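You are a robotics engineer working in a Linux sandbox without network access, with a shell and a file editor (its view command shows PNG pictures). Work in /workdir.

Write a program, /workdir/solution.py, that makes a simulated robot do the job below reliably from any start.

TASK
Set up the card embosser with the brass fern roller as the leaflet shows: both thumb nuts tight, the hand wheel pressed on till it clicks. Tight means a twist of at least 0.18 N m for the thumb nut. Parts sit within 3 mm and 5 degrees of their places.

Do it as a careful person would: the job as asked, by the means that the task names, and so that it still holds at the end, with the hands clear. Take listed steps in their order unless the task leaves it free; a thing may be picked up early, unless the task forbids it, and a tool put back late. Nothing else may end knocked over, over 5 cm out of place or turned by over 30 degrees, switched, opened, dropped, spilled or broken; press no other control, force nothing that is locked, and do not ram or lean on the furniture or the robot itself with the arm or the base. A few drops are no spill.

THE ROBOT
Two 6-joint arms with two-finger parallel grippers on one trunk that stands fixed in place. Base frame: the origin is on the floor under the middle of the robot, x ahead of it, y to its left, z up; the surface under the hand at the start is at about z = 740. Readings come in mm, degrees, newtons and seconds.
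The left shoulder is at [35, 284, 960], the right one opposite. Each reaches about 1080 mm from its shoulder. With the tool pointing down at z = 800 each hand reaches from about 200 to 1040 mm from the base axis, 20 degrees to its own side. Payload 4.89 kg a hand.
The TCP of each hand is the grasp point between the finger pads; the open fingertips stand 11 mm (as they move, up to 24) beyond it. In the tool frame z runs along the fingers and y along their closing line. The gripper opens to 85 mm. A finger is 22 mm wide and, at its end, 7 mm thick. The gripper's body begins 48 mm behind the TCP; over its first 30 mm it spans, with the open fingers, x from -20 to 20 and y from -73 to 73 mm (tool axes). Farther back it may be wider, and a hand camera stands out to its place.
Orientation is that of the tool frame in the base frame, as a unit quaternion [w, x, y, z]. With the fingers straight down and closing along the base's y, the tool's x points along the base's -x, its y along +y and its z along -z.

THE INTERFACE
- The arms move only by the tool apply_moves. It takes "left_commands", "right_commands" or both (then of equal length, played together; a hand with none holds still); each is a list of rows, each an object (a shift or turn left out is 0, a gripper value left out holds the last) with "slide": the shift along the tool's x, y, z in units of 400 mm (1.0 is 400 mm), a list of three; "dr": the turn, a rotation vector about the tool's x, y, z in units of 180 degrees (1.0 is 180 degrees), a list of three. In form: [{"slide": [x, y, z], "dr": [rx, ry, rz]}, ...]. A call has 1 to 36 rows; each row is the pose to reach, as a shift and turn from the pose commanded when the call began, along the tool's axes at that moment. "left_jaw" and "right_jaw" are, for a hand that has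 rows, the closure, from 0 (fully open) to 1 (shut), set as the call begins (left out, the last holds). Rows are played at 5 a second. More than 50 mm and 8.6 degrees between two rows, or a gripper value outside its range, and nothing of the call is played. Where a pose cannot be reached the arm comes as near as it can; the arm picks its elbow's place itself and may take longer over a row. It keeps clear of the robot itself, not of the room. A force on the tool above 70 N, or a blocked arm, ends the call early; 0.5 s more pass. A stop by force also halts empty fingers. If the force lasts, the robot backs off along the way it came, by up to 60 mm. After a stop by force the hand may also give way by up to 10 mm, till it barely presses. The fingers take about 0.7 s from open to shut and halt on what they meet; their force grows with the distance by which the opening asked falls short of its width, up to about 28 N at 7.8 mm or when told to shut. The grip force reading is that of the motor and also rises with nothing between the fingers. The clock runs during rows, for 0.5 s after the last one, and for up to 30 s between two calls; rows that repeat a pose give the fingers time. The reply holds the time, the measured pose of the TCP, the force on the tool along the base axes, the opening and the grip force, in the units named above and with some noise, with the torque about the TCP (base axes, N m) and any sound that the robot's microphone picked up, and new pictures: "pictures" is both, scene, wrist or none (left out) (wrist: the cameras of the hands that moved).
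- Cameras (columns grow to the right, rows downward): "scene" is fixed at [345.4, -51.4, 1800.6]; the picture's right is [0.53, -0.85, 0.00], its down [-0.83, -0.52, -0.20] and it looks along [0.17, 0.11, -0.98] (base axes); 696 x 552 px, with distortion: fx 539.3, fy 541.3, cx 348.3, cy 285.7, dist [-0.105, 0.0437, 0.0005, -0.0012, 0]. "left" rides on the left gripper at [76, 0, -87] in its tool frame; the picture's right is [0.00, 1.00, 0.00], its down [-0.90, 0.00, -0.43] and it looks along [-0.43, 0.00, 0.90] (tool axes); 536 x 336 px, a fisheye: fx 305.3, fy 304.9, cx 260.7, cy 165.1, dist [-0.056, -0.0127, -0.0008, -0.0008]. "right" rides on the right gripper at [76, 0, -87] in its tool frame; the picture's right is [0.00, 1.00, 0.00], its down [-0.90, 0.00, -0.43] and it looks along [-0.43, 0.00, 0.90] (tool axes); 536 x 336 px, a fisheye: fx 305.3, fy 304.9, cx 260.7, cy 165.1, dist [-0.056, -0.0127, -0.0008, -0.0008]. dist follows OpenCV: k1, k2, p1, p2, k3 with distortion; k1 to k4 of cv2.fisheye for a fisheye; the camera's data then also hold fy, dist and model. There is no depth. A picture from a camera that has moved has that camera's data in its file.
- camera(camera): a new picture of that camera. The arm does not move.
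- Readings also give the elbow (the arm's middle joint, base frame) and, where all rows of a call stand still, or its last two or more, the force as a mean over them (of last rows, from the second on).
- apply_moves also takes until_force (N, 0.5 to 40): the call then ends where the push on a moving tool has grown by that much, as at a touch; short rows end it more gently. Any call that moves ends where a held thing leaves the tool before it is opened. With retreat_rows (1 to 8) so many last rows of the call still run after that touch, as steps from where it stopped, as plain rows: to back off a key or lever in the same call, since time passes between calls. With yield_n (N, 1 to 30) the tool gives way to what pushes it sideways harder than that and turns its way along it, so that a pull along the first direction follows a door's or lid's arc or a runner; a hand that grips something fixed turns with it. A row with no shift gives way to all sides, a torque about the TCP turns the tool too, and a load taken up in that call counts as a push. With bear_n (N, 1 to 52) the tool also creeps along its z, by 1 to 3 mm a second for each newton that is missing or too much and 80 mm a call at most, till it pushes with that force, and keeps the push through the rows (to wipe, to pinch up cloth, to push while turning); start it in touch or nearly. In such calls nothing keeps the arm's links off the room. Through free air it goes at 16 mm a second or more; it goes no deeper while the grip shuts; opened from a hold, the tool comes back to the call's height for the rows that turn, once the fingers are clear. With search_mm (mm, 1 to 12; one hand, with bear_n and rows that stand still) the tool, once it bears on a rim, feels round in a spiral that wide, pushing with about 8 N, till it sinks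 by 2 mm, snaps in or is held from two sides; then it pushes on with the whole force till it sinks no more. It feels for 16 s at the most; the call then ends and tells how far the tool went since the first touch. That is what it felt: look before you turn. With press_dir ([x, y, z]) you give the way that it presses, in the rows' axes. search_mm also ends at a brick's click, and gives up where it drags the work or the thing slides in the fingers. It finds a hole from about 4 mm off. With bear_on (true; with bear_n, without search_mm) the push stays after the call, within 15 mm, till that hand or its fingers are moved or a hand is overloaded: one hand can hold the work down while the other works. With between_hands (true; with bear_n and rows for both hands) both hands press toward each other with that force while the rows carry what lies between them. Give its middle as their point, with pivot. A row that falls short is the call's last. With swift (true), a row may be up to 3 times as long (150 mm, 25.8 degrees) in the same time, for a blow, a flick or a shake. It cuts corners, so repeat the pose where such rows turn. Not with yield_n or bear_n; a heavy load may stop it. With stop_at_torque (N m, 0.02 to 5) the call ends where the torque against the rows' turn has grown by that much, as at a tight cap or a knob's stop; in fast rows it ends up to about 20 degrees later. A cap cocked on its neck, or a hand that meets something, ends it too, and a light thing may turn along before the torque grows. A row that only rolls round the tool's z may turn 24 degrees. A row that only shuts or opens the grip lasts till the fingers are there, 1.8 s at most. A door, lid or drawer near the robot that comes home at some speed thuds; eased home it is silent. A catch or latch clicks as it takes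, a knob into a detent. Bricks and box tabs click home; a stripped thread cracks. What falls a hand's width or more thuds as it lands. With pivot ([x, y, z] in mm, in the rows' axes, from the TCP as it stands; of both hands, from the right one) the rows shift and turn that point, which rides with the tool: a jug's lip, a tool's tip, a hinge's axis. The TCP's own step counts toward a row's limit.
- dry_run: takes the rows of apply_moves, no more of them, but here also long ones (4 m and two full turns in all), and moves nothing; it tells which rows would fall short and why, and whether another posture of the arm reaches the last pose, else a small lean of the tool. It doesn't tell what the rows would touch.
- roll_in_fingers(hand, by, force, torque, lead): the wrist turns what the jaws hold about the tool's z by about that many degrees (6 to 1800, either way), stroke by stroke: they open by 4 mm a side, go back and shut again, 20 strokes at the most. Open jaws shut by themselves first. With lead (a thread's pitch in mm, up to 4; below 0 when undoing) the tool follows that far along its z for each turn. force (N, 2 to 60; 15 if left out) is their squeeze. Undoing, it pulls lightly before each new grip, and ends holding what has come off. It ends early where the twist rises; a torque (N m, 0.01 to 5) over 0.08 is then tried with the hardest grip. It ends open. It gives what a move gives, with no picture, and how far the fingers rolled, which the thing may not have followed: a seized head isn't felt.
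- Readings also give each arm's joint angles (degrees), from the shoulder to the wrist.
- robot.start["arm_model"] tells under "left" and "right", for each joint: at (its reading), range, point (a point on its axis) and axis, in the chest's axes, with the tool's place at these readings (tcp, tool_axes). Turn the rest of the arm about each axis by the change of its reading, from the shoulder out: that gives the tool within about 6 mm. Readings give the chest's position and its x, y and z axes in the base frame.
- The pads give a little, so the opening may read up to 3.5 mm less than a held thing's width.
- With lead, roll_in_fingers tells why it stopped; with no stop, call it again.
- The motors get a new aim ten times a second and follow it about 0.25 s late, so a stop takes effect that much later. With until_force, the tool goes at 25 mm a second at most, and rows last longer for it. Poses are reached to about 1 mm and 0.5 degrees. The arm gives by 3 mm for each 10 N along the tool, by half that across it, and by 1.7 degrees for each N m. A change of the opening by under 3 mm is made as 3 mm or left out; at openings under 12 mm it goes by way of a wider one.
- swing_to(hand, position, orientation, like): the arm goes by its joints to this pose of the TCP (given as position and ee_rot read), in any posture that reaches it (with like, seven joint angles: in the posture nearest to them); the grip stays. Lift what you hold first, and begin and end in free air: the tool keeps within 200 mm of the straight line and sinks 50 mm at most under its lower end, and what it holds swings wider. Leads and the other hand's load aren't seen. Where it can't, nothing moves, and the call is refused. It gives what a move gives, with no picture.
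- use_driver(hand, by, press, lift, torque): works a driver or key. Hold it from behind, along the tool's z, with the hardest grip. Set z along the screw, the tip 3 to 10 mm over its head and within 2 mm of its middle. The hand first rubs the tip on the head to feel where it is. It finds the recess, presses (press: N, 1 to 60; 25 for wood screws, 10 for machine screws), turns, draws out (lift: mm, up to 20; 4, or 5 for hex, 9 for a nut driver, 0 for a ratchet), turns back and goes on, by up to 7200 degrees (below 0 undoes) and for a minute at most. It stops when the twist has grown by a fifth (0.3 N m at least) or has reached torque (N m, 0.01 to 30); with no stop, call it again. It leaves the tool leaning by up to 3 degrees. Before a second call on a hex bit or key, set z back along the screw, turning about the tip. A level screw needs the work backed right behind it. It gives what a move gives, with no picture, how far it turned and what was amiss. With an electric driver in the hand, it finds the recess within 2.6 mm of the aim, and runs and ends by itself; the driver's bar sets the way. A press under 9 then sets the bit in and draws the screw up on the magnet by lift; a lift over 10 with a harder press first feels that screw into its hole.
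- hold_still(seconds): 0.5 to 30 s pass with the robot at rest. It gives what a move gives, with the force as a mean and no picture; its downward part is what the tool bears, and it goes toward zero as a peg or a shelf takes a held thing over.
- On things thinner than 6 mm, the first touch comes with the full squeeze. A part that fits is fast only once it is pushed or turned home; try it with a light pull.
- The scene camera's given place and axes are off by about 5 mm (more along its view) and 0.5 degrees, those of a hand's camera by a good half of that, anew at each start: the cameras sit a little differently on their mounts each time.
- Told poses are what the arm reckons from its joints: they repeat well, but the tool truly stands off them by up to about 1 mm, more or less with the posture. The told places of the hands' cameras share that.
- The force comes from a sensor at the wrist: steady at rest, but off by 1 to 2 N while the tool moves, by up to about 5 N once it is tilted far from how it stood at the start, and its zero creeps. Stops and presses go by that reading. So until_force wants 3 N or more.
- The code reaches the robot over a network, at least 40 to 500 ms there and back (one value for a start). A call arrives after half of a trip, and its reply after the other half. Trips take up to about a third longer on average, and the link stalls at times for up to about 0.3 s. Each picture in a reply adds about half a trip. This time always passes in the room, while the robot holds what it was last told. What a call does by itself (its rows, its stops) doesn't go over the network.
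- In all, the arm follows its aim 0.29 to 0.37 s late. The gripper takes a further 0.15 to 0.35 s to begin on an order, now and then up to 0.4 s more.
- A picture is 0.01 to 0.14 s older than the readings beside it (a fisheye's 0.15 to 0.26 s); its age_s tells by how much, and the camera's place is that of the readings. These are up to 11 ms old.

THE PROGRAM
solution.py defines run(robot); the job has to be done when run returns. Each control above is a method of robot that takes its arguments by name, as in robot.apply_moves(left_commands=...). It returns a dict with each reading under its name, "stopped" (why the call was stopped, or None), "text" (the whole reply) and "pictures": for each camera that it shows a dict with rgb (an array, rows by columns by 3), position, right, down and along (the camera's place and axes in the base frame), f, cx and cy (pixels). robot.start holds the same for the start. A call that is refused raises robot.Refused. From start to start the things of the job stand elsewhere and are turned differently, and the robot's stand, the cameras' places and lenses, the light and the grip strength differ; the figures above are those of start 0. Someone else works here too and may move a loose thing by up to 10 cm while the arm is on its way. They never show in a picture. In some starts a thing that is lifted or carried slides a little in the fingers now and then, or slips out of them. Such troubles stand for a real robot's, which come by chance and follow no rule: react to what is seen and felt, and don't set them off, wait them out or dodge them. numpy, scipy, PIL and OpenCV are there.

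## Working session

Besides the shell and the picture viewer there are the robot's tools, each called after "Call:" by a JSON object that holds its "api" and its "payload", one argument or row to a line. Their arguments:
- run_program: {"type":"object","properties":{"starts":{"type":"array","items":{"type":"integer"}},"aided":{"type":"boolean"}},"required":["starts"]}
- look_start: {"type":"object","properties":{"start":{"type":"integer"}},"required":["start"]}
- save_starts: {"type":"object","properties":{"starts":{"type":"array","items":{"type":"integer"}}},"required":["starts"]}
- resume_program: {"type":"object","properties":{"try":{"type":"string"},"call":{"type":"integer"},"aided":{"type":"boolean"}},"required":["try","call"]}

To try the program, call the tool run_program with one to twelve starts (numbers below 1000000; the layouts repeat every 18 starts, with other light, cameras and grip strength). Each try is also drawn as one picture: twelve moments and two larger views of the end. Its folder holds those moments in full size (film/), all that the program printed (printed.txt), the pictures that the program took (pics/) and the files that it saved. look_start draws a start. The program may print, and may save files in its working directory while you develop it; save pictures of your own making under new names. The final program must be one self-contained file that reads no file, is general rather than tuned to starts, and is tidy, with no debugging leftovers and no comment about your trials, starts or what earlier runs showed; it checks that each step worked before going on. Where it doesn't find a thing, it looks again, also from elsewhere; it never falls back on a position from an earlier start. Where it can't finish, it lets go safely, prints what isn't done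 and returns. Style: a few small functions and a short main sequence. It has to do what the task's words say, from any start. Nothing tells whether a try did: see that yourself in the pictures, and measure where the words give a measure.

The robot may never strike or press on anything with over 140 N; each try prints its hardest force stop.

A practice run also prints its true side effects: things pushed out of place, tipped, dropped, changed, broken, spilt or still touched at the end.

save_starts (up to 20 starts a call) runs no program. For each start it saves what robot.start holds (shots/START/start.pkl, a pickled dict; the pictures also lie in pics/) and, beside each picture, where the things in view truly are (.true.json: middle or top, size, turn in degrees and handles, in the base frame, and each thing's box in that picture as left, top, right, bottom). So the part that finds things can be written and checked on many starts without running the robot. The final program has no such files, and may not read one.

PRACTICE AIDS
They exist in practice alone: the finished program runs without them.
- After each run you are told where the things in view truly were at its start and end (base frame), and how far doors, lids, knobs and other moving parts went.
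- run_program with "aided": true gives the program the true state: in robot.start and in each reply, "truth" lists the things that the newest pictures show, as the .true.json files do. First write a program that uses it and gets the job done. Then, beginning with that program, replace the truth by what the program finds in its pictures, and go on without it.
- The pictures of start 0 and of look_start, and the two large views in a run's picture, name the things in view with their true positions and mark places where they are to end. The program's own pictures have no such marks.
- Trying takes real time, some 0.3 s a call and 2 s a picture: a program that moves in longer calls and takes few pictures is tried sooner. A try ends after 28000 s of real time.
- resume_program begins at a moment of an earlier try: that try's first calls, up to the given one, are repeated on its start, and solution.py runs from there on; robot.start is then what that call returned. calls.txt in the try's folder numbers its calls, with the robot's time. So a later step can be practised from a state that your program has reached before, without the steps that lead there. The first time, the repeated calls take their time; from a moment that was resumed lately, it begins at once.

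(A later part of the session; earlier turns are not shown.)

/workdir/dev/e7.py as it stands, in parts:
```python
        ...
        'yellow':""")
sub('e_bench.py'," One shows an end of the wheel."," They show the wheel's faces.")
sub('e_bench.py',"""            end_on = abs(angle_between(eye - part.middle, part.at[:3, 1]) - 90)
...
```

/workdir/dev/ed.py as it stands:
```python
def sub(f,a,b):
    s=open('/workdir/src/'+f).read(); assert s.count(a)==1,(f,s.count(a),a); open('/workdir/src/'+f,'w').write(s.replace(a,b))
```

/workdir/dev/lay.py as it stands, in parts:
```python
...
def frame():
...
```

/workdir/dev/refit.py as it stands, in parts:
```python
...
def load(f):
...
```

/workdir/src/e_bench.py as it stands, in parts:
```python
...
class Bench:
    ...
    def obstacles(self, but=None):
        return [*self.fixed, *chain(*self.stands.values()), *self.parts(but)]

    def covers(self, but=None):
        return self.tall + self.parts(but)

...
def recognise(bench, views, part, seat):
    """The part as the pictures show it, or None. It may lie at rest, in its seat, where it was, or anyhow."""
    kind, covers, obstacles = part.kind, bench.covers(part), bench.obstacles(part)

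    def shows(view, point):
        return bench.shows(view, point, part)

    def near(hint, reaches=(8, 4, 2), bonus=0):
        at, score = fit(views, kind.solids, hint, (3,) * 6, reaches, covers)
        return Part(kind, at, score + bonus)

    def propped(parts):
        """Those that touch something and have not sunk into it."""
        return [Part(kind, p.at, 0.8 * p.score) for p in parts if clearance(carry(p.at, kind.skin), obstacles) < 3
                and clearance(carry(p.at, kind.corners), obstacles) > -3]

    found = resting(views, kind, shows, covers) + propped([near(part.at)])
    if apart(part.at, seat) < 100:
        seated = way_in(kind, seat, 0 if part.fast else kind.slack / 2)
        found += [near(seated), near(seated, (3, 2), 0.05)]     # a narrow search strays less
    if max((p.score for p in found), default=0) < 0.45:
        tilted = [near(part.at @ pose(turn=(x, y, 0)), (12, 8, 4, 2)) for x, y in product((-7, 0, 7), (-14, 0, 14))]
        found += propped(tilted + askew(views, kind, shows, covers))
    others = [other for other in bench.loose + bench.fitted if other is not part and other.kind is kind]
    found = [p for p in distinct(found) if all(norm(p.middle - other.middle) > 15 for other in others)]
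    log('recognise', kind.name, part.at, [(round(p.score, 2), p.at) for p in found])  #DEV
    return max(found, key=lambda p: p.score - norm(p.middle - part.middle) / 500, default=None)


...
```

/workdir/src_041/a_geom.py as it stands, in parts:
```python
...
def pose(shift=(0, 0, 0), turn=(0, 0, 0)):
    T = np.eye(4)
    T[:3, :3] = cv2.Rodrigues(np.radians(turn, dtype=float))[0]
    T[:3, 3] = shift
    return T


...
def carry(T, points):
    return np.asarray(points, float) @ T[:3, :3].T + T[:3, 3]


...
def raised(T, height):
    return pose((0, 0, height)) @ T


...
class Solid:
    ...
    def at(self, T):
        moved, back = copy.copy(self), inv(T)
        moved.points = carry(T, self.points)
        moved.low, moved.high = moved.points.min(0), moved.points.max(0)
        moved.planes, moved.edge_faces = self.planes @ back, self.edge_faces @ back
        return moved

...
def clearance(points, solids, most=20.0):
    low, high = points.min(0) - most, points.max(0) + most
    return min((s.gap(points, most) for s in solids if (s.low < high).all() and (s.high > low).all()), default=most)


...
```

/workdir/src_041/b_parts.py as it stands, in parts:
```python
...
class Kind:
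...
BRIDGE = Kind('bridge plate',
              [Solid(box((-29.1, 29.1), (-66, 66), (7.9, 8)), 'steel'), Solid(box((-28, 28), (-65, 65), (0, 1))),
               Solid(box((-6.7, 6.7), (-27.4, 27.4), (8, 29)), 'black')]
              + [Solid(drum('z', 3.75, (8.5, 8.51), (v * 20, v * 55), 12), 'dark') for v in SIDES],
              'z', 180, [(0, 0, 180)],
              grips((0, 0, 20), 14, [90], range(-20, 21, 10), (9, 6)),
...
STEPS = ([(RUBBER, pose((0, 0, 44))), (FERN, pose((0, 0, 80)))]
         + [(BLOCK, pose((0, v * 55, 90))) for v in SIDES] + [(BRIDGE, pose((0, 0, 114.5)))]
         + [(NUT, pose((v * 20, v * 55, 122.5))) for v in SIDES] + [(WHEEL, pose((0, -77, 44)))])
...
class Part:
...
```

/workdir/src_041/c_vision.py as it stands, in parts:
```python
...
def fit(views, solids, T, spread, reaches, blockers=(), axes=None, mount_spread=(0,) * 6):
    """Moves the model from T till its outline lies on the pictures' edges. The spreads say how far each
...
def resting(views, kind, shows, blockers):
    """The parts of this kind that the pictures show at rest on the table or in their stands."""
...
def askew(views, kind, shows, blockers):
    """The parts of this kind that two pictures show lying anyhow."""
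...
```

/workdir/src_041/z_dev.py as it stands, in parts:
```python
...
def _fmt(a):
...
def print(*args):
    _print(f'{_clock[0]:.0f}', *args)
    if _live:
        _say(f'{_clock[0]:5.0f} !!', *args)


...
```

```bash
cd /workdir && cat src/z_dev.py dev/v20.py dev/v21.py dev/exp25.py; ls runs/042* | head -30
```

```text
import pickle as _pickle, sys as _sys, time as _time


def _fmt(a):
    if isinstance(a, np.ndarray) and a.shape == (4, 4):
        return '<' + ' '.join(f'{v:.1f}' for v in a[:3, 3]) + ' | ' + ' '.join(f'{v:.1f}' for v in turn_of(a)) + '>'
    if isinstance(a, np.ndarray):
        return '[' + ' '.join(f'{v:.2f}' for v in a.ravel()) + ']'
    if isinstance(a, (list, tuple)):
        return '(' + ', '.join(_fmt(v) for v in a) + ')'
    if isinstance(a, (float, np.floating)):
        return f'{a:.2f}'
    return str(a)


_clock, _count, _live = [0], [0], __name__ != 'solution'
_read = Hand.read


def _timed(self, reply):
    _clock[0] = reply.get('clock', 0)
    _read(self, reply)


Hand.read = _timed


def log(*args):
    if _live or getattr(log, 'on', False):
        _say(f'{_clock[0]:5.0f}', *[_fmt(a) for a in args])


_print = print


def _say(*args, end='\n'):
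    _print(*args, end=end, file=open('log.txt', 'a') if _live else _sys.stdout)


def print(*args):
    _print(f'{_clock[0]:.0f}', *args)
    if _live:
        _say(f'{_clock[0]:5.0f} !!', *args)


def _plain(ss):
    return [s.__dict__ for s in ss]


def _views(views):
    return [({k: v for k, v in view.lens.items()}, view.told[:3, 3].copy(), view.mount.copy(), _plain(view.fingers)) for view in views]


def keep(bench, views, part, seen):
    if _live:
        _count[0] += 1
        name = f'k{_count[0]:03d}_inspect'
        parts = lambda ps: [(p.kind.name, p.at.copy()) for p in ps if p is not part]
        _pickle.dump(dict(views=_views(views), frame=bench.frame, tall=_plain(bench.tall), fixed=_plain(bench.fixed + sum(bench.stands.values(), [])), loose=parts(bench.loose), fitted=parts(bench.fitted),
                          kind=part.kind.name, at=part.at.copy(), seen=seen and (seen.at, seen.score)), open(name + '.pkl', 'wb'))
        _say('   [' + name + ']', end=' ')


def dump(bench):
    if _live:
        _pickle.dump(dict(frame=bench.frame, frames=[h.frame for h in bench.hands], mounts=[h.mount for h in bench.hands], tall=_plain(bench.tall), fixed=_plain(bench.fixed),
                          loose=[(p.kind.name, p.at, p.score) for p in bench.loose], looks=_looks), open('bench.pkl', 'wb'))
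        for p in bench.loose:
            log('part', p.kind.name, p.score, p.at, p.middle)


_looks, _look = [], Hand.look


def _noted(self):
    view = _look(self)
    if len(_looks) < 24:
        _looks.append((self.name, _sys._getframe(2).f_code.co_name, _views([view])[0]))
    return view


Hand.look = _noted
_fit = fit


def fit(views, solids, T, spread, reaches, blockers=(), **options):
    before = _views(views) if 'mount_spread' in options else None
    result = _fit(views, solids, T, spread, reaches, blockers, **options)
    frame = _sys._getframe(1)
    caller = frame.f_code.co_name
    if caller == 'fitted' and spread[4] == 0:
        caller = 'hold'
    if _live and caller in ('take', 'hold', 'line_up', 'calibrate'):
        _count[0] += 1
        name = f'k{_count[0]:03d}_{caller}'
        _pickle.dump(dict(views=before or _views(views), solids=_plain(solids), T=T, spread=spread, reaches=reaches, blockers=_plain(blockers),
                          options=options, result=result), open(name + '.pkl', 'wb'))
        _say('   [' + name + ']', end=' ')
    return result
from refit import *
import re,time
for run in sorted(glob.glob('/workdir/runs/042*')):
    L=open(run+'/log.txt').read()
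    for m in re.finditer(r'EXP dropped (\w+ \w+).*?\[(k\d+_inspect)\]',L,re.S):
        d=load(f'{run}/{m.group(2)}.pkl'); b,part=d['bench'],d['part']
        if part.kind is NUT: continue
        part.at=raised(part.at,60)
        while clearance(carry(part.at, part.kind.skin), b.obstacles(part)) > 2: part.at = raised(part.at, -2)
        seat=min((b.frame@s for k,s in STEPS if k is part.kind),key=lambda s:apart(s,part.at)); t=time.time()
        r=recognise(b,d['views'],part,seat)
        print(run[-3:],m.group(1),S._fmt(inv(seat)@part.at),'was',d['seen'] and S._fmt((inv(seat)@d['seen'][0],d['seen'][1])),'now',r and S._fmt((inv(seat)@r.at,r.score)),round(time.time()-t))
from refit import *
ims=[]
for run,k in(('218','k025'),('217','k025')):
    d=load(glob.glob(f'/workdir/runs/042_start{run}/{k}_inspect.pkl')[0]); b,part=d['bench'],d['part']
    part.at=raised(part.at,60)
    while clearance(carry(part.at, part.kind.skin), b.obstacles(part)) > 2: part.at = raised(part.at, -2)
    seat=b.frame@STEPS[4][1]
    for spread,reaches in (((3,)*6,(12,8,4,2)),((3,3,3,8,8,8),(12,8,4,2)),((3,3,3,8,8,8),(20,12,8,4,3,2))):
        fs=[fit(d['views'],BRIDGE.solids,part.at@pose(turn=(x,y,0)),spread,reaches,b.covers(part)) for x,y in product((-7,0,7),(-14,0,14))]
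        T,s=max(fs,key=lambda f:f[1]); print(run,spread,reaches,S._fmt((inv(seat)@T,s)),[round(f[1],2) for f in fs], clearance(carry(T,BRIDGE.skin),b.obstacles(part)),clearance(carry(T,BRIDGE.corners),b.obstacles(part)))
    ims+=[crop(v,BRIDGE.solids,T,b.covers(part),scale=3,pad=20) for v in d['views']]
grid(ims,2,'/workdir/pics/a.png')


_carry_low, _dropped = carry_low, set()


def carry_low(bench, hand, place):
    _carry_low(bench, hand, place)
    part, step = hand.load, len(bench.fitted)
    if step in (3, 4, 5, 6) and step not in _dropped:
        _dropped.add(step)
        side = np.sign((place - bench.frame)[1, 3]) if step != 4 else -1
        off = np.random.choice([0, 1]) * np.array([np.random.uniform(-8, 4), side * np.random.uniform(0, 16), 0])
        hand.go(pose(off) @ hand.at)
        hand.lost, hand.load = part, None
        part.at = hand.at @ hand.hold
        hand.play([hand.at] * 4, hand.width + 8)
        raise Trouble(f'EXP dropped {part.kind.name} at {off.round()}')
runs/042_start216:
bench.pkl
calls.txt
film
film.png
k001_calibrate.pkl
k002_calibrate.pkl
k003_inspect.pkl
k004_take.pkl
k005_hold.pkl
k006_line_up.pkl
k007_inspect.pkl
k008_inspect.pkl
k009_take.pkl
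k010_hold.pkl
k011_line_up.pkl
k012_inspect.pkl
k013_inspect.pkl
k014_take.pkl
k015_inspect.pkl
k016_take.pkl
k017_inspect.pkl
k018_inspect.pkl
k019_take.pkl
k020_hold.pkl
k021_line_up.pkl
k022_inspect.pkl
k023_inspect.pkl
k024_take.pkl
k025_inspect.pkl
```

```bash
cd /workdir/dev && sed -i "s/(('218','k025'),('217','k025'))/(('218','k026'),('217','k026'),('223','k042'))/" v21.py && time python3 v21.py
```

```text
218 (3, 3, 3, 3, 3, 3) (12, 8, 4, 2) (<0.3 -12.0 12.2 | 2.2 6.0 0.3>, 0.38) [np.float64(0.16), np.float64(0.17), np.float64(0.38), np.float64(0.2), np.float64(0.26), np.float64(0.31), np.float64(0.19), np.float64(0.2), np.float64(0.3)] -0.30872409033383974 5.226860338114193
218 (3, 3, 3, 8, 8, 8) (12, 8, 4, 2) (<-2.3 -11.1 13.3 | 2.3 6.3 -2.3>, 0.29) [np.float64(0.15), np.float64(0.16), np.float64(0.24), np.float64(0.21), np.float64(0.28), np.float64(0.29), np.float64(0.21), np.float64(0.19), np.float64(0.29)] 0.3802944387475691 5.746055968671044
218 (3, 3, 3, 8, 8, 8) (20, 12, 8, 4, 3, 2) (<-2.3 -10.7 12.9 | 2.8 6.9 -2.1>, 0.34) [np.float64(0.18), np.float64(0.15), np.float64(0.34), np.float64(0.21), np.float64(0.17), np.float64(0.33), np.float64(0.21), np.float64(0.34), np.float64(0.33)] 0.5525242958598255 5.261256661054858
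217 (3, 3, 3, 3, 3, 3) (12, 8, 4, 2) (<-7.9 -8.6 13.3 | -5.7 -16.2 -0.1>, 0.53) [np.float64(0.53), np.float64(0.52), np.float64(0.09), np.float64(0.53), np.float64(0.52), np.float64(0.1), np.float64(0.53), np.float64(0.52), np.float64(0.14)] 1.4602700941501325 2.0284436112250432
217 (3, 3, 3, 8, 8, 8) (12, 8, 4, 2) (<-7.9 -8.6 13.4 | -5.7 -16.3 -0.1>, 0.54) [np.float64(0.54), np.float64(0.53), np.float64(0.11), np.float64(0.53), np.float64(0.52), np.float64(0.12), np.float64(0.53), np.float64(0.54), np.float64(0.38)] 1.4895363006623938 2.0303711610978326
217 (3, 3, 3, 8, 8, 8) (20, 12, 8, 4, 3, 2) (<-7.5 -8.4 12.5 | -5.0 -15.3 -0.1>, 0.73) [np.float64(0.53), np.float64(0.54), np.float64(0.73), np.float64(0.53), np.float64(0.53), np.float64(0.24), np.float64(0.53), np.float64(0.52), np.float64(0.41)] 0.5275314295590476 1.5168653054204242
223 (3, 3, 3, 3, 3, 3) (12, 8, 4, 2) (<0.5 -5.6 13.3 | 5.5 15.5 0.2>, 0.71) [np.float64(0.21), np.float64(0.68), np.float64(0.71), np.float64(0.34), np.float64(0.7), np.float64(0.71), np.float64(0.33), np.float64(0.71), np.float64(0.71)] 0.526437244075737 6.143000325041385
223 (3, 3, 3, 8, 8, 8) (12, 8, 4, 2) (<0.4 -5.5 13.4 | 5.5 15.3 0.4>, 0.73) [np.float64(0.28), np.float64(0.73), np.float64(0.7), np.float64(0.38), np.float64(0.7), np.float64(0.71), np.float64(0.37), np.float64(0.7), np.float64(0.7)] 0.5833533865435356 5.9686005878990045
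223 (3, 3, 3, 8, 8, 8) (20, 12, 8, 4, 3, 2) (<0.5 -5.6 13.4 | 5.5 15.5 0.2>, 0.71) [np.float64(0.71), np.float64(0.71), np.float64(0.71), np.float64(0.7), np.float64(0.7), np.float64(0.71), np.float64(0.7), np.float64(0.7), np.float64(0.7)] 0.5115069438132025 6.113824751106108
real	0m9.185s
user	0m9.216s
sys	0m0.084s
```

View /workdir/pics/a.png

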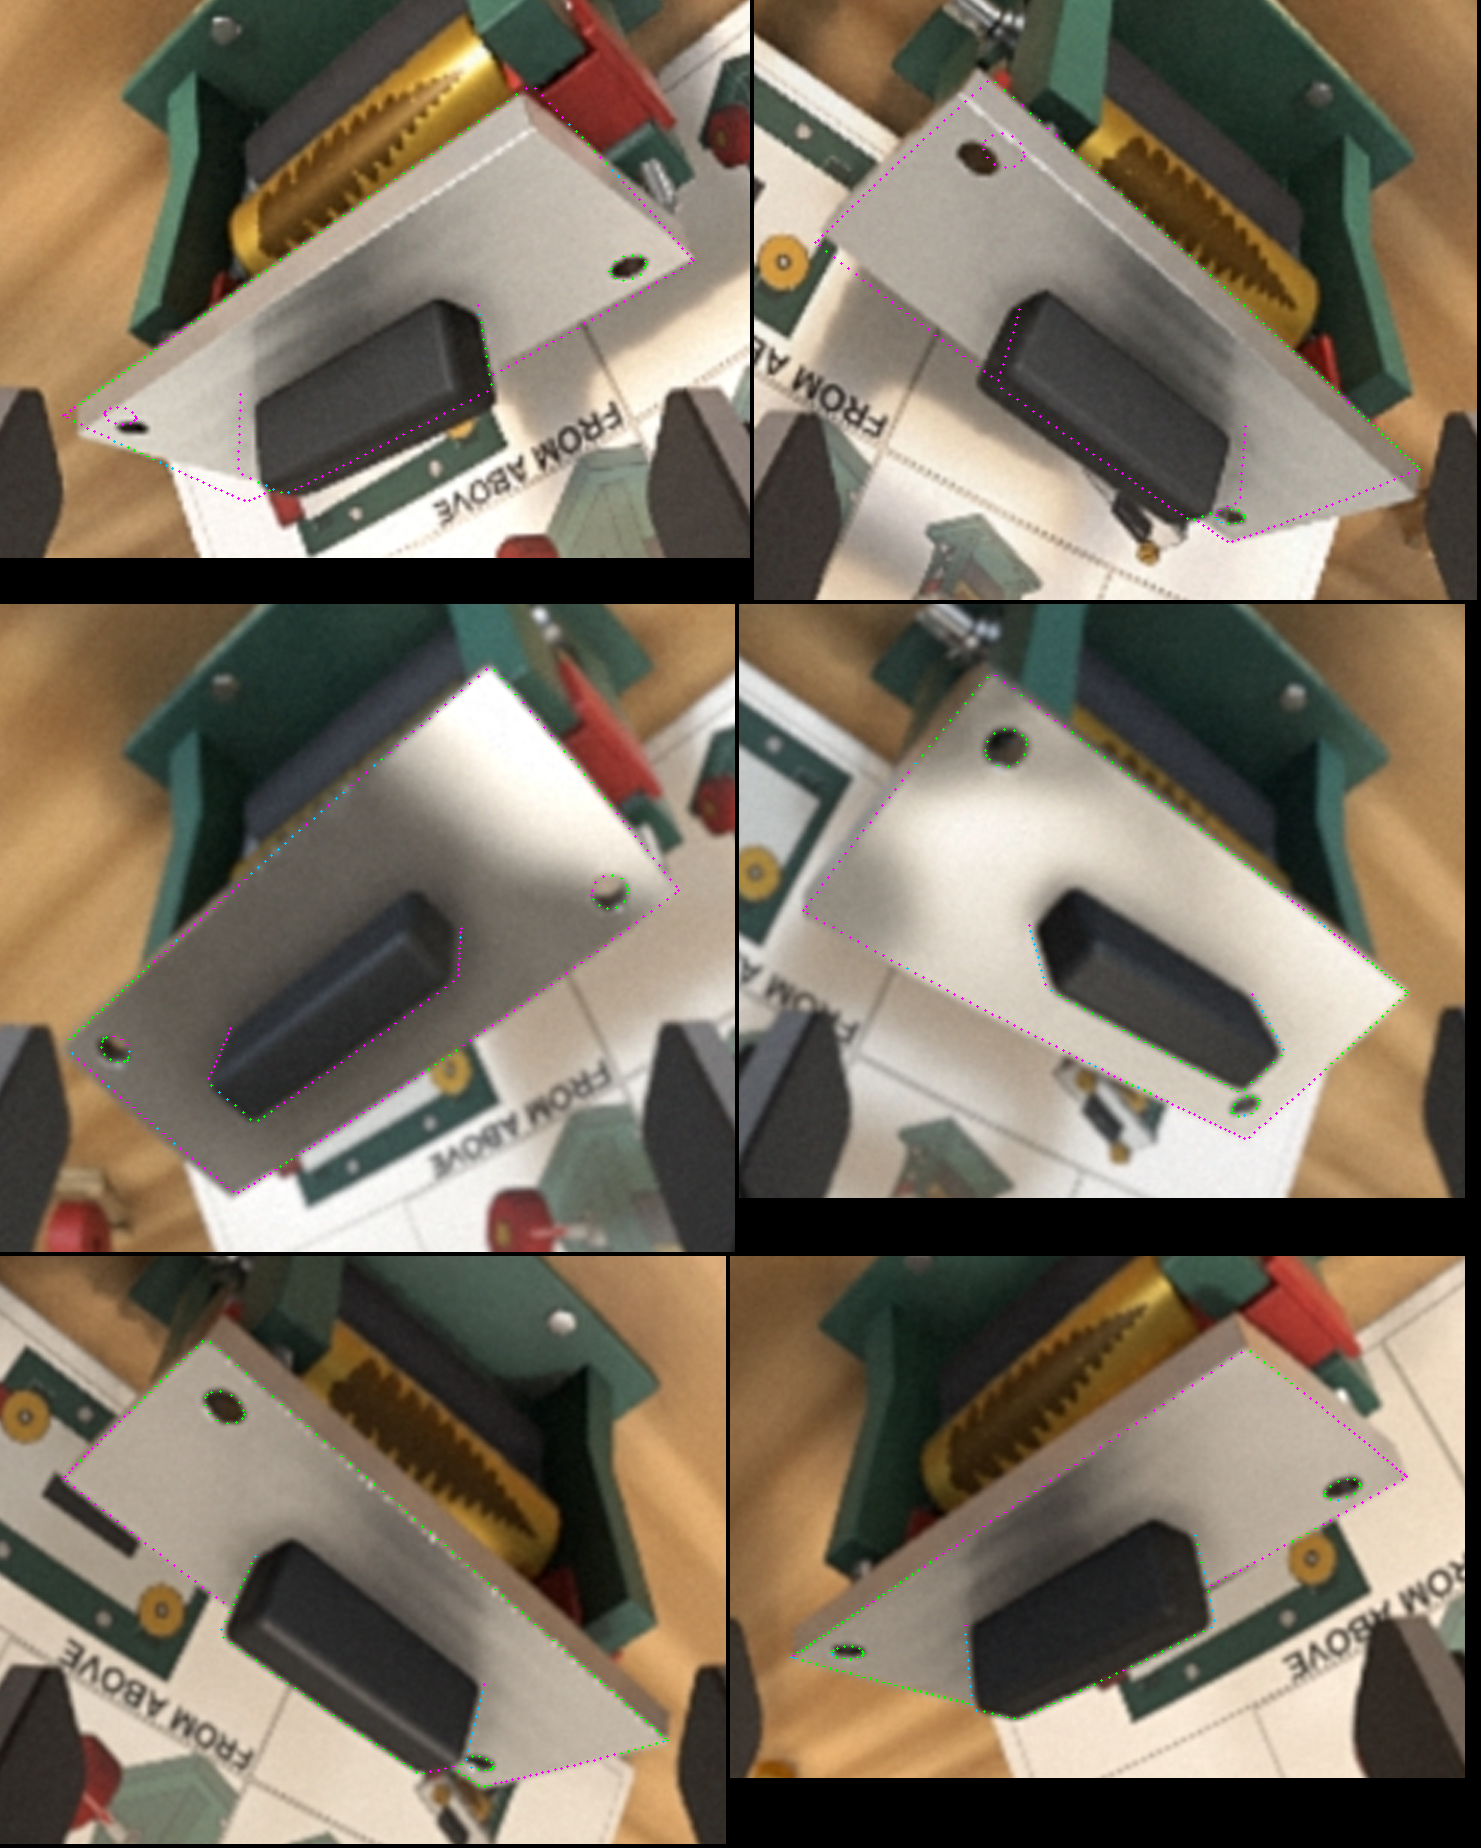

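```bash
cd /workdir/dev && cat > v22.py <<'EOF'
from refit import *
import time
for run,k in(('218','k026'),('217','k026'),('223','k042')):
    d=load(glob.glob(f'/workdir/runs/042_start{run}/{k}_inspect.pkl')[0]); b,part=d['bench'],d['part']
    part.at=raised(part.at,60)
    while clearance(carry(part.at, part.kind.skin), b.obstacles(part)) > 2: part.at = raised(part.at, -2)
    seat=b.frame@STEPS[4][1]; cov=b.covers(part)
    for n,sh,tu,reaches in ((30,2,8,(8,4,2)),(30,3,8,(6,3,2)),(50,2,10,(8,4,2))):
        out=[];t=time.time()
        for rep in range(4):
            best=fit(d['views'],BRIDGE.solids,part.at,(3,)*6,(8,4,2),cov)
            for i in range(n):
                T=best[0]@pose(np.random.normal(0,sh,3),np.random.normal(0,tu,3)*(1,1,.3))
                best=max(best,fit(d['views'],BRIDGE.solids,T,(3,)*6,reaches,cov),key=lambda f:f[1])
            out.append(S._fmt((inv(seat)@best[0],best[1])))
        print(run,n,sh,tu,reaches,round((time.time()-t)/4,1),*out,sep=' ')
EOF
python3 v22.py
```

```text
218 30 2 8 (8, 4, 2) 2.2 (<-1.5 -11.5 13.4 | 6.4 17.3 0.7>, 0.61) (<-1.4 -11.5 13.5 | 6.3 16.8 0.7>, 0.60) (<-1.4 -11.5 13.4 | 6.4 17.2 0.6>, 0.61) (<-1.5 -11.5 13.4 | 6.4 17.3 0.7>, 0.61)
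218 30 3 8 (6, 3, 2) 2.1 (<-1.4 -11.5 13.3 | 6.5 17.8 0.6>, 0.59) (<-8.4 -9.0 22.5 | -1.4 9.9 -4.4>, 0.32) (<-1.5 -11.5 13.5 | 6.4 17.2 0.7>, 0.59) (<1.7 -12.4 12.6 | 3.7 7.9 -1.2>, 0.40)
218 50 2 10 (8, 4, 2) 3.7 (<-1.4 -11.5 13.5 | 6.4 16.8 0.7>, 0.61) (<-1.5 -11.5 13.5 | 6.4 17.2 0.7>, 0.60) (<-1.9 -11.3 13.6 | 7.4 19.5 1.0>, 0.59) (<-1.5 -11.5 13.5 | 6.3 17.1 0.7>, 0.62)
217 30 2 8 (8, 4, 2) 2.3 (<-7.8 -8.5 13.2 | -5.6 -16.2 -0.1>, 0.55) (<-7.9 -8.6 13.2 | -5.7 -15.9 -0.2>, 0.55) (<-7.7 -8.7 13.3 | -6.0 -16.8 -0.2>, 0.54) (<-7.9 -8.6 13.3 | -5.7 -16.1 -0.1>, 0.55)
217 30 3 8 (6, 3, 2) 2.4 (<-7.8 -8.7 13.2 | -6.0 -16.3 -0.2>, 0.54) (<-7.9 -8.6 13.3 | -5.8 -16.2 -0.1>, 0.55) (<-7.8 -8.6 13.4 | -5.9 -16.4 -0.1>, 0.54) (<-7.9 -8.5 13.4 | -5.7 -16.4 -0.1>, 0.53)
217 50 2 10 (8, 4, 2) 3.9 (<-7.7 -8.7 13.2 | -6.1 -16.5 -0.2>, 0.54) (<-7.9 -8.6 13.3 | -5.7 -16.1 -0.1>, 0.55) (<-7.9 -8.6 13.3 | -5.8 -16.2 -0.1>, 0.54) (<-8.0 -8.7 13.2 | -5.6 -15.2 -0.2>, 0.54)
223 30 2 8 (8, 4, 2) 2.2 (<1.1 -5.6 12.8 | 5.1 15.0 -0.1>, 0.74) (<1.0 -5.6 12.9 | 5.3 14.9 0.1>, 0.72) (<0.7 -5.6 13.1 | 5.4 15.3 0.1>, 0.72) (<0.8 -5.6 13.1 | 5.3 15.1 0.2>, 0.73)
223 30 3 8 (6, 3, 2) 2.2 (<0.5 -5.6 13.3 | 5.5 15.5 0.2>, 0.70) (<0.4 -5.6 13.3 | 5.5 15.7 0.2>, 0.73) (<0.5 -5.5 13.3 | 5.5 15.3 0.3>, 0.71) (<0.5 -5.6 13.3 | 5.5 15.6 0.2>, 0.72)
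223 50 2 10 (8, 4, 2) 3.9 (<0.7 -5.6 13.1 | 5.4 15.3 0.2>, 0.72) (<1.2 -5.6 12.8 | 5.0 14.7 -0.1>, 0.73) (<1.0 -5.5 12.9 | 5.1 15.0 -0.0>, 0.73) (<0.5 -5.6 13.3 | 5.5 15.6 0.2>, 0.71)
```

```bash
cd /workdir/dev && cat ed.py v14.py && python3 - <<'EOF'
from ed import sub
sub('e_bench.py', """    found = resting(views, kind, shows, covers) + propped([near(part.at)])
""", """    unmoved = near(part.at)
    found = resting(views, kind, shows, covers) + propped([unmoved])
""")
sub('e_bench.py', """        tilted = [near(part.at @ pose(turn=(x, y, 0)), (12, 8, 4, 2)) for x, y in product((-7, 0, 7), (-14, 0, 14))]
        found += propped(tilted + askew(views, kind, shows, covers))
""", """        tilted = unmoved
        for jolt in np.random.normal(0, (2, 2, 2, 8, 8, 2.5), (30, 6)):
            tilted = max(tilted, near(tilted.at @ pose(jolt[:3], jolt[3:])), key=lambda p: p.score)
        found += propped([tilted] + askew(views, kind, shows, covers))
""")
EOF
cd .. && ./build.sh dev && cd dev && python3 v20.py
```

```text
def sub(f,a,b):
    s=open('/workdir/src/'+f).read(); assert s.count(a)==1,(f,s.count(a),a); open('/workdir/src/'+f,'w').write(s.replace(a,b))
from refit import *
import collections,re
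res=collections.defaultdict(list)
for f in sorted(sum((glob.glob('/workdir/runs/'+a+'_inspect.pkl') for a in sys.argv[2:]),[])):
    d=load(f)
    if not re.search(sys.argv[1],d['kind']) or not d['seen']: continue
    r=recognise(d['bench'],d['views'],d['part'],d['bench'].frame@d['seat'])
    if not r: print(f[14:32],'LOST',S._fmt(d['seen'])); continue
    res[d['kind']].append((round(d['seen'][1],2),round(r.score,2)))
    if apart(r.at,d['seen'][0])>2 or r.kind.askance(r.at,d['seen'][0])>5: print(f[14:32],d['kind'],S._fmt(d['seen']),'->',S._fmt((r.at,r.score)))
for k,v in res.items(): v=np.array(v); print(k,len(v),'min',v.min(0),'p10',np.percentile(v,10,axis=0).round(2),'mean',v.mean(0).round(2))
1539 ../solution.py
216 pressure block <0.2 -0.1 22.5 | 0.3 0.1 -0.2> was (<-0.3 -0.5 -0.4 | -1.2 -0.1 -0.3>, 0.98) now (<-0.3 -0.5 -0.4 | -1.2 -0.1 -0.3>, 0.98) 0
216 bridge plate <-5.0 -2.3 14.7 | 0.0 0.0 -180.0> was (<-4.5 -2.0 12.0 | -4.8 -14.2 -0.3>, 0.71) now (<-4.5 -2.0 12.0 | -4.8 -14.2 -0.3>, 0.69) 0
217 pressure block <-0.6 0.2 22.5 | 0.3 -0.1 0.2> was (<-0.1 -0.8 -0.1 | -1.3 -0.0 -0.5>, 0.85) now (<-0.1 -0.8 -0.1 | -1.3 -0.0 -0.5>, 0.85) 0
217 bridge plate <-7.0 -8.8 14.0 | 0.0 -0.1 -0.1> was None now (<-7.7 -8.7 13.2 | -6.0 -16.6 -0.2>, 0.44) 3
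218 pressure block <-0.5 0.3 22.5 | -0.5 0.1 0.3> was (<0.6 -0.3 -0.3 | 0.1 -1.1 0.4>, 0.95) now (<0.7 -0.3 -0.3 | 0.1 -1.3 0.5>, 0.93) 1
218 bridge plate <-1.6 -12.2 13.3 | 0.2 0.0 0.1> was None now (<-1.4 -11.4 13.5 | 6.4 17.1 0.7>, 0.49) 2
221 pressure block <-2.9 -2.7 24.1 | -0.3 0.1 0.0> was (<-9.6 -4.1 21.8 | 7.2 50.4 15.3>, 0.76) now (<-9.5 -4.1 21.8 | 7.1 50.3 15.1>, 0.75) 4
221 bridge plate <-0.5 0.4 13.4 | -0.1 -0.1 -0.1> was (<0.9 0.6 -0.0 | 0.2 -0.1 0.0>, 0.86) now (<0.9 0.6 -0.0 | 0.2 -0.1 0.0>, 0.86) 0
223 pressure block <0.3 -15.5 15.2 | 0.1 -0.0 0.0> was (<55.3 -208.6 -66.3 | 156.6 88.8 0.0>, 0.73) now (<55.3 -208.6 -66.3 | 156.6 88.8 0.0>, 0.73) 1
223 bridge plate <-0.5 -5.5 13.4 | 0.0 0.2 0.2> was None now (<0.9 -5.6 13.0 | 5.3 15.0 0.2>, 0.58) 8
228 pressure block <-1.7 -3.0 24.4 | -0.5 0.2 0.4> was (<-28.0 -140.3 -75.2 | -14.1 -89.2 -14.1>, 0.89) now (<-28.0 -140.3 -75.2 | -14.1 -89.2 -14.1>, 0.89) 1
228 bridge plate <0.1 -0.5 13.4 | 0.2 -0.0 0.1> was (<-0.4 0.3 -0.4 | 0.3 0.2 0.5>, 0.93) now (<-0.4 0.3 -0.4 | 0.3 0.2 0.5>, 0.93) 0
```

```bash
cd /workdir/dev && cat > v23.py <<'EOF'
from refit import *
import time
n=0
for f in sorted(glob.glob('/workdir/runs/03[2-9]*/k*_inspect.pkl')+glob.glob('/workdir/runs/04[1-9]*/k*_inspect.pkl')):
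    raw=pickle.load(open(f,'rb'))
    if raw['seen'] or not raw['views']: continue
    d=load(f); t=time.time(); n+=1
    r=recognise(d['bench'],d['views'],d['part'],d['bench'].frame@d['seat'])
    print(f[14:32],d['kind'],S._fmt(d['part'].at),'->',r and S._fmt((r.at,r.score)),round(time.time()-t),flush=True)
print(n)
EOF
cat refit.py | head -60; timeout 550 python3 v23.py
```

```text
import sys, pickle, glob, cv2, numpy as np
sys.path.insert(0,'/workdir')
import solution as S
from solution import *
from builtins import print
K={k.name:k for k,_ in STEPS}
def sol(ds):
    out=[]
    for d in ds:
        s=Solid.__new__(Solid); s.__dict__=d; out.append(s)
    return out
def load(f):
    d=pickle.load(open(f,'rb'))
    d['views']=[View(v[0],v[1],v[2],sol(v[3])) if len(v)==4 else View(v[0],np.array(v[0]['position'])-((0.9,0.6,-0.15) if v[1][0,3]>1 or 'k002' in f else (-0.4,-0.35,0.9)),v[1],sol(v[2])) for v in d['views']]
    for k in('solids','blockers','tall'):
        if k in d: d[k]=sol(d[k])
    if 'kind' in d:
        b=Bench.__new__(Bench); b.frame=d['frame']; b.tall=d['tall']; b.fixed=sol(d['fixed']) if 'fixed' in d else [TABLE_TOP]+b.tall
        b.stands={}; b.loose=[Part(K[n],T) for n,T in d['loose']]; b.fitted=[Part(K[n],T) for n,T in d['fitted']]
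        d['bench']=b; d['part']=Part(K[d['kind']],d['at']); d['seat']=STEPS[min(len(b.fitted),7)][1]
    return d
def overlay(view, solids, T, blockers=(), scale=2, reach=2, marks=True):
    image = cv2.resize(view.lens['rgb'], None, fx=scale, fy=scale, interpolation=cv2.INTER_CUBIC)[..., ::-1].copy()
    if not marks: return image
    C, local = inv(view.at) @ T, placed([*blockers,*view.fingers], inv(T))
    points, paints, edge, normal = edges_near(view, solids, C, reach, local)
    px=view.pixels(carry(C, points)); miss = abs(((px - edge) * normal).sum(1))
    for p, m, n in zip((px + 0.5) * scale - 0.5, miss, normal):
        cv2.circle(image, tuple(int(round(v)) for v in p), 1, (255,0,255) if not n.any() else (0, 255, 0) if m < 1 else (255, 200, 0), -1)
    return image
def crop(view,solids,T,blockers=(),scale=5,pad=14,reach=2,marks=True,flip=True):
    im=overlay(view,solids,T,blockers,scale,reach,marks)
    px=view.pixels(carry(inv(view.at)@T,np.vstack([s.points for s in solids])))
    a=np.maximum(px.min(0)-pad,0).astype(int)*scale; b=(px.max(0)+pad).astype(int)*scale
    im=im[a[1]:b[1],a[0]:b[0]]
    return im
def row(ims,out=None):
    h=max(i.shape[0] for i in ims)
    im=np.hstack([np.pad(i,((0,h-i.shape[0]),(0,4),(0,0))) for i in ims])
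    if out: cv2.imwrite(out,im)
    return im
def grid(ims,cols,out):
    rows=[row(ims[i:i+cols]) for i in range(0,len(ims),cols)]
    w=max(r.shape[1] for r in rows)
    cv2.imwrite(out,np.vstack([np.pad(r,((0,4),(0,w-r.shape[1]),(0,0))) for r in rows]))


def load_bench(run):
    d=pickle.load(open(run+'/bench.pkl','rb'))
    d['mount']=dict(zip(('left','right'),d['mounts']))
    d['looks']=[(n,c,View(v[0],v[1],d['mount'][n],sol(v[3]))) for n,c,v in d['looks']]
    d['tall']=sol(d['tall']); d['fixed']=sol(d['fixed'])
    return d
042_start217/k026_ bridge plate <728.2 66.6 838.5 | 0.0 -0.1 0.0> -> None 2
042_start217/k027_ bridge plate <747.9 415.9 750.0 | 0.0 0.0 0.0> -> None 5
042_start217/k028_ bridge plate <747.7 386.3 750.0 | 0.0 0.0 0.0> -> None 14
042_start217/k029_ bridge plate <709.4 0.1 809.2 | 0.0 0.0 0.0> -> None 2
042_start217/k030_ bridge plate <735.0 377.8 750.0 | 0.0 0.0 0.0> -> None 9
042_start217/k031_ bridge plate <738.3 420.5 750.0 | 0.0 0.0 0.0> -> None 4
042_start217/k032_ bridge plate <723.2 40.1 846.5 | 0.0 0.0 0.0> -> None 2
042_start218/k026_ bridge plate <783.6 63.1 839.8 | 0.2 0.0 0.0> -> None 2
042_start218/k027_ bridge plate <847.7 425.8 750.0 | 0.0 0.0 0.0> -> None 6
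042_start218/k028_ bridge plate <844.7 396.0 750.0 | 0.0 0.0 0.0> -> None 6
042_start218/k029_ bridge plate <766.9 74.5 810.5 | 0.0 0.0 0.0> -> None 2
042_start218/k030_ bridge plate <831.3 386.3 750.0 | 0.0 0.0 0.0> -> None 6
042_start218/k031_ bridge plate <788.1 59.9 849.0 | 0.0 0.0 0.0> -> None 2
042_start218/k032_ bridge plate <839.8 356.2 750.0 | 0.0 0.0 0.0> -> None 4
042_start218/k034_ bridge plate <972.7 223.5 740.0 | 0.0 0.0 -88.7> -> None 3
042_start218/k035_ bridge plate <847.0 428.0 750.0 | 0.0 0.0 0.0> -> None 6
042_start218/k036_ bridge plate <845.1 395.5 750.0 | 0.0 0.0 0.0> -> None 16
042_start218/k037_ bridge plate <764.7 70.3 808.4 | 0.0 0.0 0.0> -> None 3
042_start218/k038_ bridge plate <831.2 386.0 750.0 | 0.0 0.0 0.0> -> None 10
042_start218/k039_ bridge plate <795.4 7.8 798.8 | 0.0 0.0 0.0> -> None 2
042_start218/k040_ bridge plate <788.2 60.5 849.0 | 0.0 0.0 0.0> -> (<790.7 62.9 875.7 | -9.3 -178.0 1.8>, 0.71) 6
042_start218/k042_ bridge plate <973.4 223.7 740.0 | 0.0 0.0 -89.0> -> None 4
042_start218/k043_ bridge plate <973.4 223.7 740.0 | 0.0 0.0 -89.0> -> None 3
042_start218/k044_ bridge plate <847.7 424.9 750.0 | 0.0 0.0 0.0> -> None 4
042_start218/k045_ bridge plate <844.6 395.0 750.0 | 0.0 0.0 0.0> -> None 8
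042_start218/k046_ bridge plate <767.0 74.4 810.4 | 0.0 0.0 0.0> -> None 2
042_start218/k047_ bridge plate <831.3 386.0 750.0 | 0.0 0.0 0.0> -> None 6
042_start218/k049_ bridge plate <786.2 76.7 852.5 | -0.6 1.2 -1.6> -> (<784.0 64.3 868.4 | 6.3 15.5 0.3>, 0.63) 4
042_start218/k050_ bridge plate <788.4 59.8 849.0 | 0.0 0.0 0.0> -> None 2
042_start218/k052_ bridge plate <973.7 228.3 740.0 | 0.0 0.0 -88.5> -> None 2
042_start218/k053_ bridge plate <973.7 228.3 740.0 | 0.0 0.0 -88.5> -> None 4
042_start218/k054_ bridge plate <847.4 424.9 750.0 | 0.0 0.0 0.0> -> None 4
042_start218/k055_ bridge plate <845.2 395.4 750.0 | 0.0 0.0 0.0> -> None 10
042_start218/k056_ bridge plate <767.0 74.6 810.5 | 0.0 0.0 0.0> -> None 2
042_start218/k057_ bridge plate <831.5 386.1 750.0 | 0.0 0.0 0.0> -> None 10
042_start218/k058_ bridge plate <794.3 7.8 795.6 | 0.0 0.0 0.0> -> None 4
042_start218/k059_ bridge plate <788.4 60.3 848.9 | 0.0 0.0 0.0> -> (<784.0 64.3 868.3 | 6.1 15.7 0.3>, 0.66) 4
042_start218/k060_ bridge plate <839.7 358.5 750.0 | 0.0 0.0 0.0> -> (<790.2 200.7 799.9 | 52.1 96.5 -7.7>, 0.60) 14
042_start218/k061_ bridge plate <839.7 358.5 750.0 | 0.0 0.0 0.0> -> None 3
042_start218/k062_ bridge plate <847.4 427.4 750.0 | 0.0 0.0 0.0> -> None 6
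042_start218/k063_ bridge plate <845.2 395.7 750.0 | 0.0 0.0 0.0> -> None 9
042_start218/k064_ bridge plate <767.2 73.8 810.6 | 0.0 0.0 0.0> -> None 3
042_start218/k065_ bridge plate <831.2 385.7 750.0 | 0.0 0.0 0.0> -> None 8
042_start218/k067_ bridge plate <802.5 68.2 864.6 | 1.5 149.9 10.9> -> (<796.4 51.8 861.6 | -3.3 -171.8 -4.4>, 0.67) 4
042_start218/k068_ bridge plate <840.1 356.7 750.0 | 0.0 0.0 0.0> -> None 7
042_start218/k070_ bridge plate <973.0 225.5 740.0 | 0.0 0.0 -89.0> -> None 5
042_start218/k071_ bridge plate <846.6 427.0 750.0 | 0.0 0.0 0.0> -> None 6
042_start218/k072_ bridge plate <845.0 395.4 750.0 | 0.0 0.0 0.0> -> None 6
042_start218/k073_ bridge plate <766.5 73.8 810.0 | 0.0 0.0 0.0> -> None 2
042_start218/k074_ bridge plate <831.6 385.5 750.0 | 0.0 0.0 0.0> -> None 8
042_start218/k075_ bridge plate <788.1 59.8 849.0 | 0.0 0.0 0.0> -> (<783.4 64.1 867.9 | 6.2 17.1 0.3>, 0.52) 2
042_start218/k076_ bridge plate <839.9 357.6 750.0 | 0.0 0.0 0.0> -> None 2
042_start218/k077_ bridge plate <839.9 357.6 750.0 | 0.0 0.0 0.0> -> None 14
042_start218/k078_ bridge plate <847.3 425.7 750.0 | 0.0 0.0 0.0> -> None 7
042_start218/k079_ bridge plate <845.0 395.3 750.0 | 0.0 0.0 0.0> -> None 8
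042_start218/k080_ bridge plate <766.6 74.7 810.1 | 0.0 0.0 0.0> -> None 2
042_start218/k081_ bridge plate <831.4 385.8 750.0 | 0.0 0.0 0.0> -> None 12
042_start218/k083_ bridge plate <783.6 75.6 855.5 | 2.3 5.9 -0.3> -> None 2
042_start218/k084_ bridge plate <788.4 60.6 848.9 | 0.0 0.0 0.0> -> (<783.7 64.1 868.3 | 6.1 15.9 0.2>, 0.64) 4
042_start218/k085_ bridge plate <839.9 356.9 750.0 | 0.0 0.0 0.0> -> None 11
042_start218/k087_ bridge plate <973.2 225.7 740.0 | 0.0 0.0 -89.6> -> None 4
042_start218/k088_ bridge plate <847.6 427.1 750.0 | 0.0 0.0 0.0> -> None 5
042_start218/k089_ bridge plate <845.0 395.0 750.0 | 0.0 0.0 0.0> -> None 5
042_start218/k090_ bridge plate <767.3 74.4 810.6 | 0.0 0.0 0.0> -> None 2
042_start218/k091_ bridge plate <831.8 385.3 750.0 | 0.0 0.0 0.0> -> None 6
042_start218/k092_ bridge plate <788.7 60.8 848.8 | 0.0 0.0 0.0> -> (<783.8 64.1 868.4 | 6.0 15.3 0.2>, 0.63) 6
042_start218/k093_ bridge plate <839.9 357.9 750.0 | 0.0 0.0 0.0> -> None 13
042_start218/k095_ bridge plate <973.3 226.2 740.0 | 0.0 0.0 -89.2> -> None 2
042_start218/k097_ bridge plate <857.7 292.5 815.7 | -96.5 66.2 -106.3> -> None 4
042_start218/k098_ bridge plate <845.1 395.3 750.0 | 0.0 0.0 0.0> -> None 9
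042_start218/k099_ bridge plate <767.0 74.3 810.4 | 0.0 0.0 0.0> -> None 2
042_start218/k100_ bridge plate <831.6 385.8 750.0 | 0.0 0.0 0.0> -> None 9
042_start218/k101_ bridge plate <795.6 7.7 801.6 | 0.0 0.0 0.0> -> None 4
042_start218/k102_ bridge plate <788.6 59.8 848.8 | 0.0 0.0 0.0> -> (<783.7 64.0 868.3 | 6.0 15.7 0.2>, 0.63) 5
042_start218/k103_ bridge plate <839.8 357.2 750.0 | 0.0 0.0 0.0> -> None 4
042_start223/k042_ bridge plate <684.8 -30.7 839.9 | 0.0 0.2 0.6> -> (<685.8 -30.8 867.8 | 5.4 15.6 0.6>, 0.58) 7
042_start223/k043_ bridge plate <698.2 341.9 750.0 | 0.0 0.0 0.0> -> None 2
042_start223/k044_ bridge plate <705.0 319.7 750.0 | 0.0 0.0 0.0> -> None 2
042_start223/k045_ bridge plate <662.5 -12.6 804.6 | 0.0 0.0 0.0> -> None 4
042_start223/k046_ bridge plate <664.4 -16.8 808.3 | 0.0 0.0 0.0> -> None 5
042_start223/k047_ bridge plate <653.0 -52.0 762.9 | 0.0 0.0 0.0> -> None 4
042_start223/k048_ bridge plate <692.2 307.4 750.0 | 0.0 0.0 0.0> -> None 4
042_start228/k038_ thumb nut <693.7 122.3 752.9 | 88.1 -21.7 -21.7> -> (<697.8 116.2 756.2 | 106.7 29.8 24.1>, 0.44) 2
83
```

```bash
cd /workdir/dev && grep -n "\.body\|\.paint\b" ../src/*.py | grep -v "solid.paint\|other.paint"; cat > v24.py <<'EOF'
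from refit import *
import time
S.Kind.paint=property(lambda self: list(self.marks)[-1])
n=0
for f in sorted(glob.glob('/workdir/runs/042*/k*_inspect.pkl')):
    raw=pickle.load(open(f,'rb'))
    if raw['seen'] or not raw['views'] or raw['kind']!='bridge plate': continue
    d=load(f); t=time.time(); n+=1
    r=recognise(d['bench'],d['views'],d['part'],d['bench'].frame@d['seat'])
    if r or time.time()-t>8: print(f[14:32],d['kind'],S._fmt(d['part'].at),'->',r and S._fmt((r.at,r.score)),round(time.time()-t),flush=True)
print(n)
EOF
timeout 570 python3 v24.py
```

```text
../src/a_geom.py:83:        self.points, self.paint = np.array(points, float), paint
../src/b_parts.py:80:        return self.solids[0].paint
../src/b_parts.py:84:        return self.marks[self.paint]
../src/b_parts.py:178:        return carry(self.at, self.kind.body).mean(0)
../src/c_vision.py:233:    parts, centre = [], (kind.body.min(0) + kind.body.max(0)) / 2
../src/c_vision.py:235:    for pair in product(*(blobs(view, kind.paint) for view in views)):
../src/c_vision.py:242:            return np.mean([overlap(view.shape(carry(T, kind.body) + point), blob) for view, blob in zip(views, pair)])
../src/c_vision.py:244:        if (norm(ends[0] - ends[1]) < np.ptp(kind.body, axis=0).max() / 3 and all(shows(view, point) for view in views)
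../src/e_bench.py:202:    for blob in blobs(view, part.kind.paint):
../src/e_bench.py:205:        if bench.shows(view, point, part) and lay_on(view, blob, part.kind.body, pose(point))[1] > 0.2:
../src/g_job.py:66:    axes = pose(carry(held, part.kind.body).mean(0), turn_of(hand.at))
042_start217/k029_ bridge plate <709.4 0.1 809.2 | 0.0 0.0 0.0> -> (<703.8 2.8 855.4 | 71.1 92.5 15.4>, 0.31) 9
042_start217/k032_ bridge plate <723.2 40.1 846.5 | 0.0 0.0 0.0> -> (<727.2 66.8 867.5 | 25.7 -8.5 -177.8>, 0.43) 6
042_start218/k026_ bridge plate <783.6 63.1 839.8 | 0.2 0.0 0.0> -> (<783.7 63.6 868.0 | 6.4 17.0 0.4>, 0.45) 11
042_start218/k029_ bridge plate <766.9 74.5 810.5 | 0.0 0.0 0.0> -> (<773.7 63.4 876.3 | -86.6 8.4 -146.1>, 0.37) 7
042_start218/k031_ bridge plate <788.1 59.9 849.0 | 0.0 0.0 0.0> -> (<783.6 64.0 868.0 | 6.1 16.9 0.3>, 0.51) 11
042_start218/k036_ bridge plate <845.1 395.5 750.0 | 0.0 0.0 0.0> -> (<801.0 191.9 808.1 | 44.9 -161.6 -55.4>, 0.36) 10
042_start218/k038_ bridge plate <831.2 386.0 750.0 | 0.0 0.0 0.0> -> None 10
042_start218/k040_ bridge plate <788.2 60.5 849.0 | 0.0 0.0 0.0> -> (<790.9 62.8 875.6 | 178.2 -9.7 -2.0>, 0.68) 11
042_start218/k046_ bridge plate <767.0 74.4 810.4 | 0.0 0.0 0.0> -> (<772.3 62.7 877.1 | -87.3 8.3 -146.0>, 0.38) 10
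042_start218/k049_ bridge plate <786.2 76.7 852.5 | -0.6 1.2 -1.6> -> (<784.0 64.2 868.3 | 6.3 15.4 0.3>, 0.63) 10
042_start218/k050_ bridge plate <788.4 59.8 849.0 | 0.0 0.0 0.0> -> (<783.8 64.0 868.0 | 6.2 16.9 0.3>, 0.52) 18
042_start218/k054_ bridge plate <847.4 424.9 750.0 | 0.0 0.0 0.0> -> (<760.4 550.8 773.9 | 137.9 98.1 16.1>, 0.31) 11
042_start218/k056_ bridge plate <767.0 74.6 810.5 | 0.0 0.0 0.0> -> None 11
042_start218/k058_ bridge plate <794.3 7.8 795.6 | 0.0 0.0 0.0> -> None 12
042_start218/k059_ bridge plate <788.4 60.3 848.9 | 0.0 0.0 0.0> -> (<784.0 64.3 868.2 | 6.1 15.7 0.3>, 0.66) 15
042_start218/k060_ bridge plate <839.7 358.5 750.0 | 0.0 0.0 0.0> -> (<780.4 187.1 807.6 | -11.8 111.3 56.8>, 0.48) 17
042_start218/k064_ bridge plate <767.2 73.8 810.6 | 0.0 0.0 0.0> -> (<771.1 58.6 878.7 | 6.3 68.9 -5.8>, 0.36) 11
042_start218/k067_ bridge plate <802.5 68.2 864.6 | 1.5 149.9 10.9> -> (<784.2 63.9 867.8 | 6.0 15.6 0.2>, 0.61) 9
042_start218/k073_ bridge plate <766.5 73.8 810.0 | 0.0 0.0 0.0> -> (<772.1 62.3 876.9 | 5.8 61.4 9.3>, 0.35) 12
042_start218/k075_ bridge plate <788.1 59.8 849.0 | 0.0 0.0 0.0> -> (<783.5 64.2 867.9 | 6.3 16.6 0.5>, 0.52) 18
042_start218/k077_ bridge plate <839.9 357.6 750.0 | 0.0 0.0 0.0> -> None 20
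042_start218/k078_ bridge plate <847.3 425.7 750.0 | 0.0 0.0 0.0> -> None 8
042_start218/k080_ bridge plate <766.6 74.7 810.1 | 0.0 0.0 0.0> -> (<769.2 69.8 881.9 | 93.9 -11.0 127.6>, 0.31) 11
042_start218/k081_ bridge plate <831.4 385.8 750.0 | 0.0 0.0 0.0> -> None 11
042_start218/k083_ bridge plate <783.6 75.6 855.5 | 2.3 5.9 -0.3> -> (<783.7 63.8 867.5 | -26.3 9.5 -177.5>, 0.52) 15
042_start218/k084_ bridge plate <788.4 60.6 848.9 | 0.0 0.0 0.0> -> (<783.7 64.1 868.3 | 6.1 15.6 0.2>, 0.66) 4
042_start218/k085_ bridge plate <839.9 356.9 750.0 | 0.0 0.0 0.0> -> None 21
042_start218/k090_ bridge plate <767.3 74.4 810.6 | 0.0 0.0 0.0> -> (<771.9 61.0 879.4 | 4.9 70.1 16.8>, 0.37) 11
042_start218/k092_ bridge plate <788.7 60.8 848.8 | 0.0 0.0 0.0> -> (<783.8 64.1 868.4 | 6.1 15.4 0.2>, 0.66) 5
042_start218/k093_ bridge plate <839.9 357.9 750.0 | 0.0 0.0 0.0> -> None 13
042_start218/k099_ bridge plate <767.0 74.3 810.4 | 0.0 0.0 0.0> -> None 11
042_start218/k101_ bridge plate <795.6 7.7 801.6 | 0.0 0.0 0.0> -> (<756.1 92.4 857.2 | 2.5 109.6 3.6>, 0.32) 15
042_start218/k102_ bridge plate <788.6 59.8 848.8 | 0.0 0.0 0.0> -> (<783.8 64.1 868.4 | -24.1 9.6 -178.0>, 0.66) 7
042_start223/k042_ bridge plate <684.8 -30.7 839.9 | 0.0 0.2 0.6> -> (<685.9 -30.8 867.8 | 5.5 15.5 0.7>, 0.59) 13
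```

```bash
cd /workdir/dev && python3 - <<'EOF'
from ed import sub
sub('e_bench.py', '''        """Those that touch something and have not sunk into it."""
        return [Part(kind, p.at, 0.8 * p.score) for p in parts if clearance(carry(p.at, kind.skin), obstacles) < 3
                and clearance(carry(p.at, kind.corners), obstacles) > -3]
''', '''        """Those that touch something and have not sunk into it. A bridge counts only with its handle up."""
        return [Part(kind, p.at, 0.8 * p.score) for p in parts if clearance(carry(p.at, kind.skin), obstacles) < 3
                and clearance(carry(p.at, kind.corners), obstacles) > -3 and (kind is not BRIDGE or p.at[2, 2] > 0.3)]
''')
EOF
cd .. && ./exp.sh dev/exp25.py
```

```text
1556 solution.py
```

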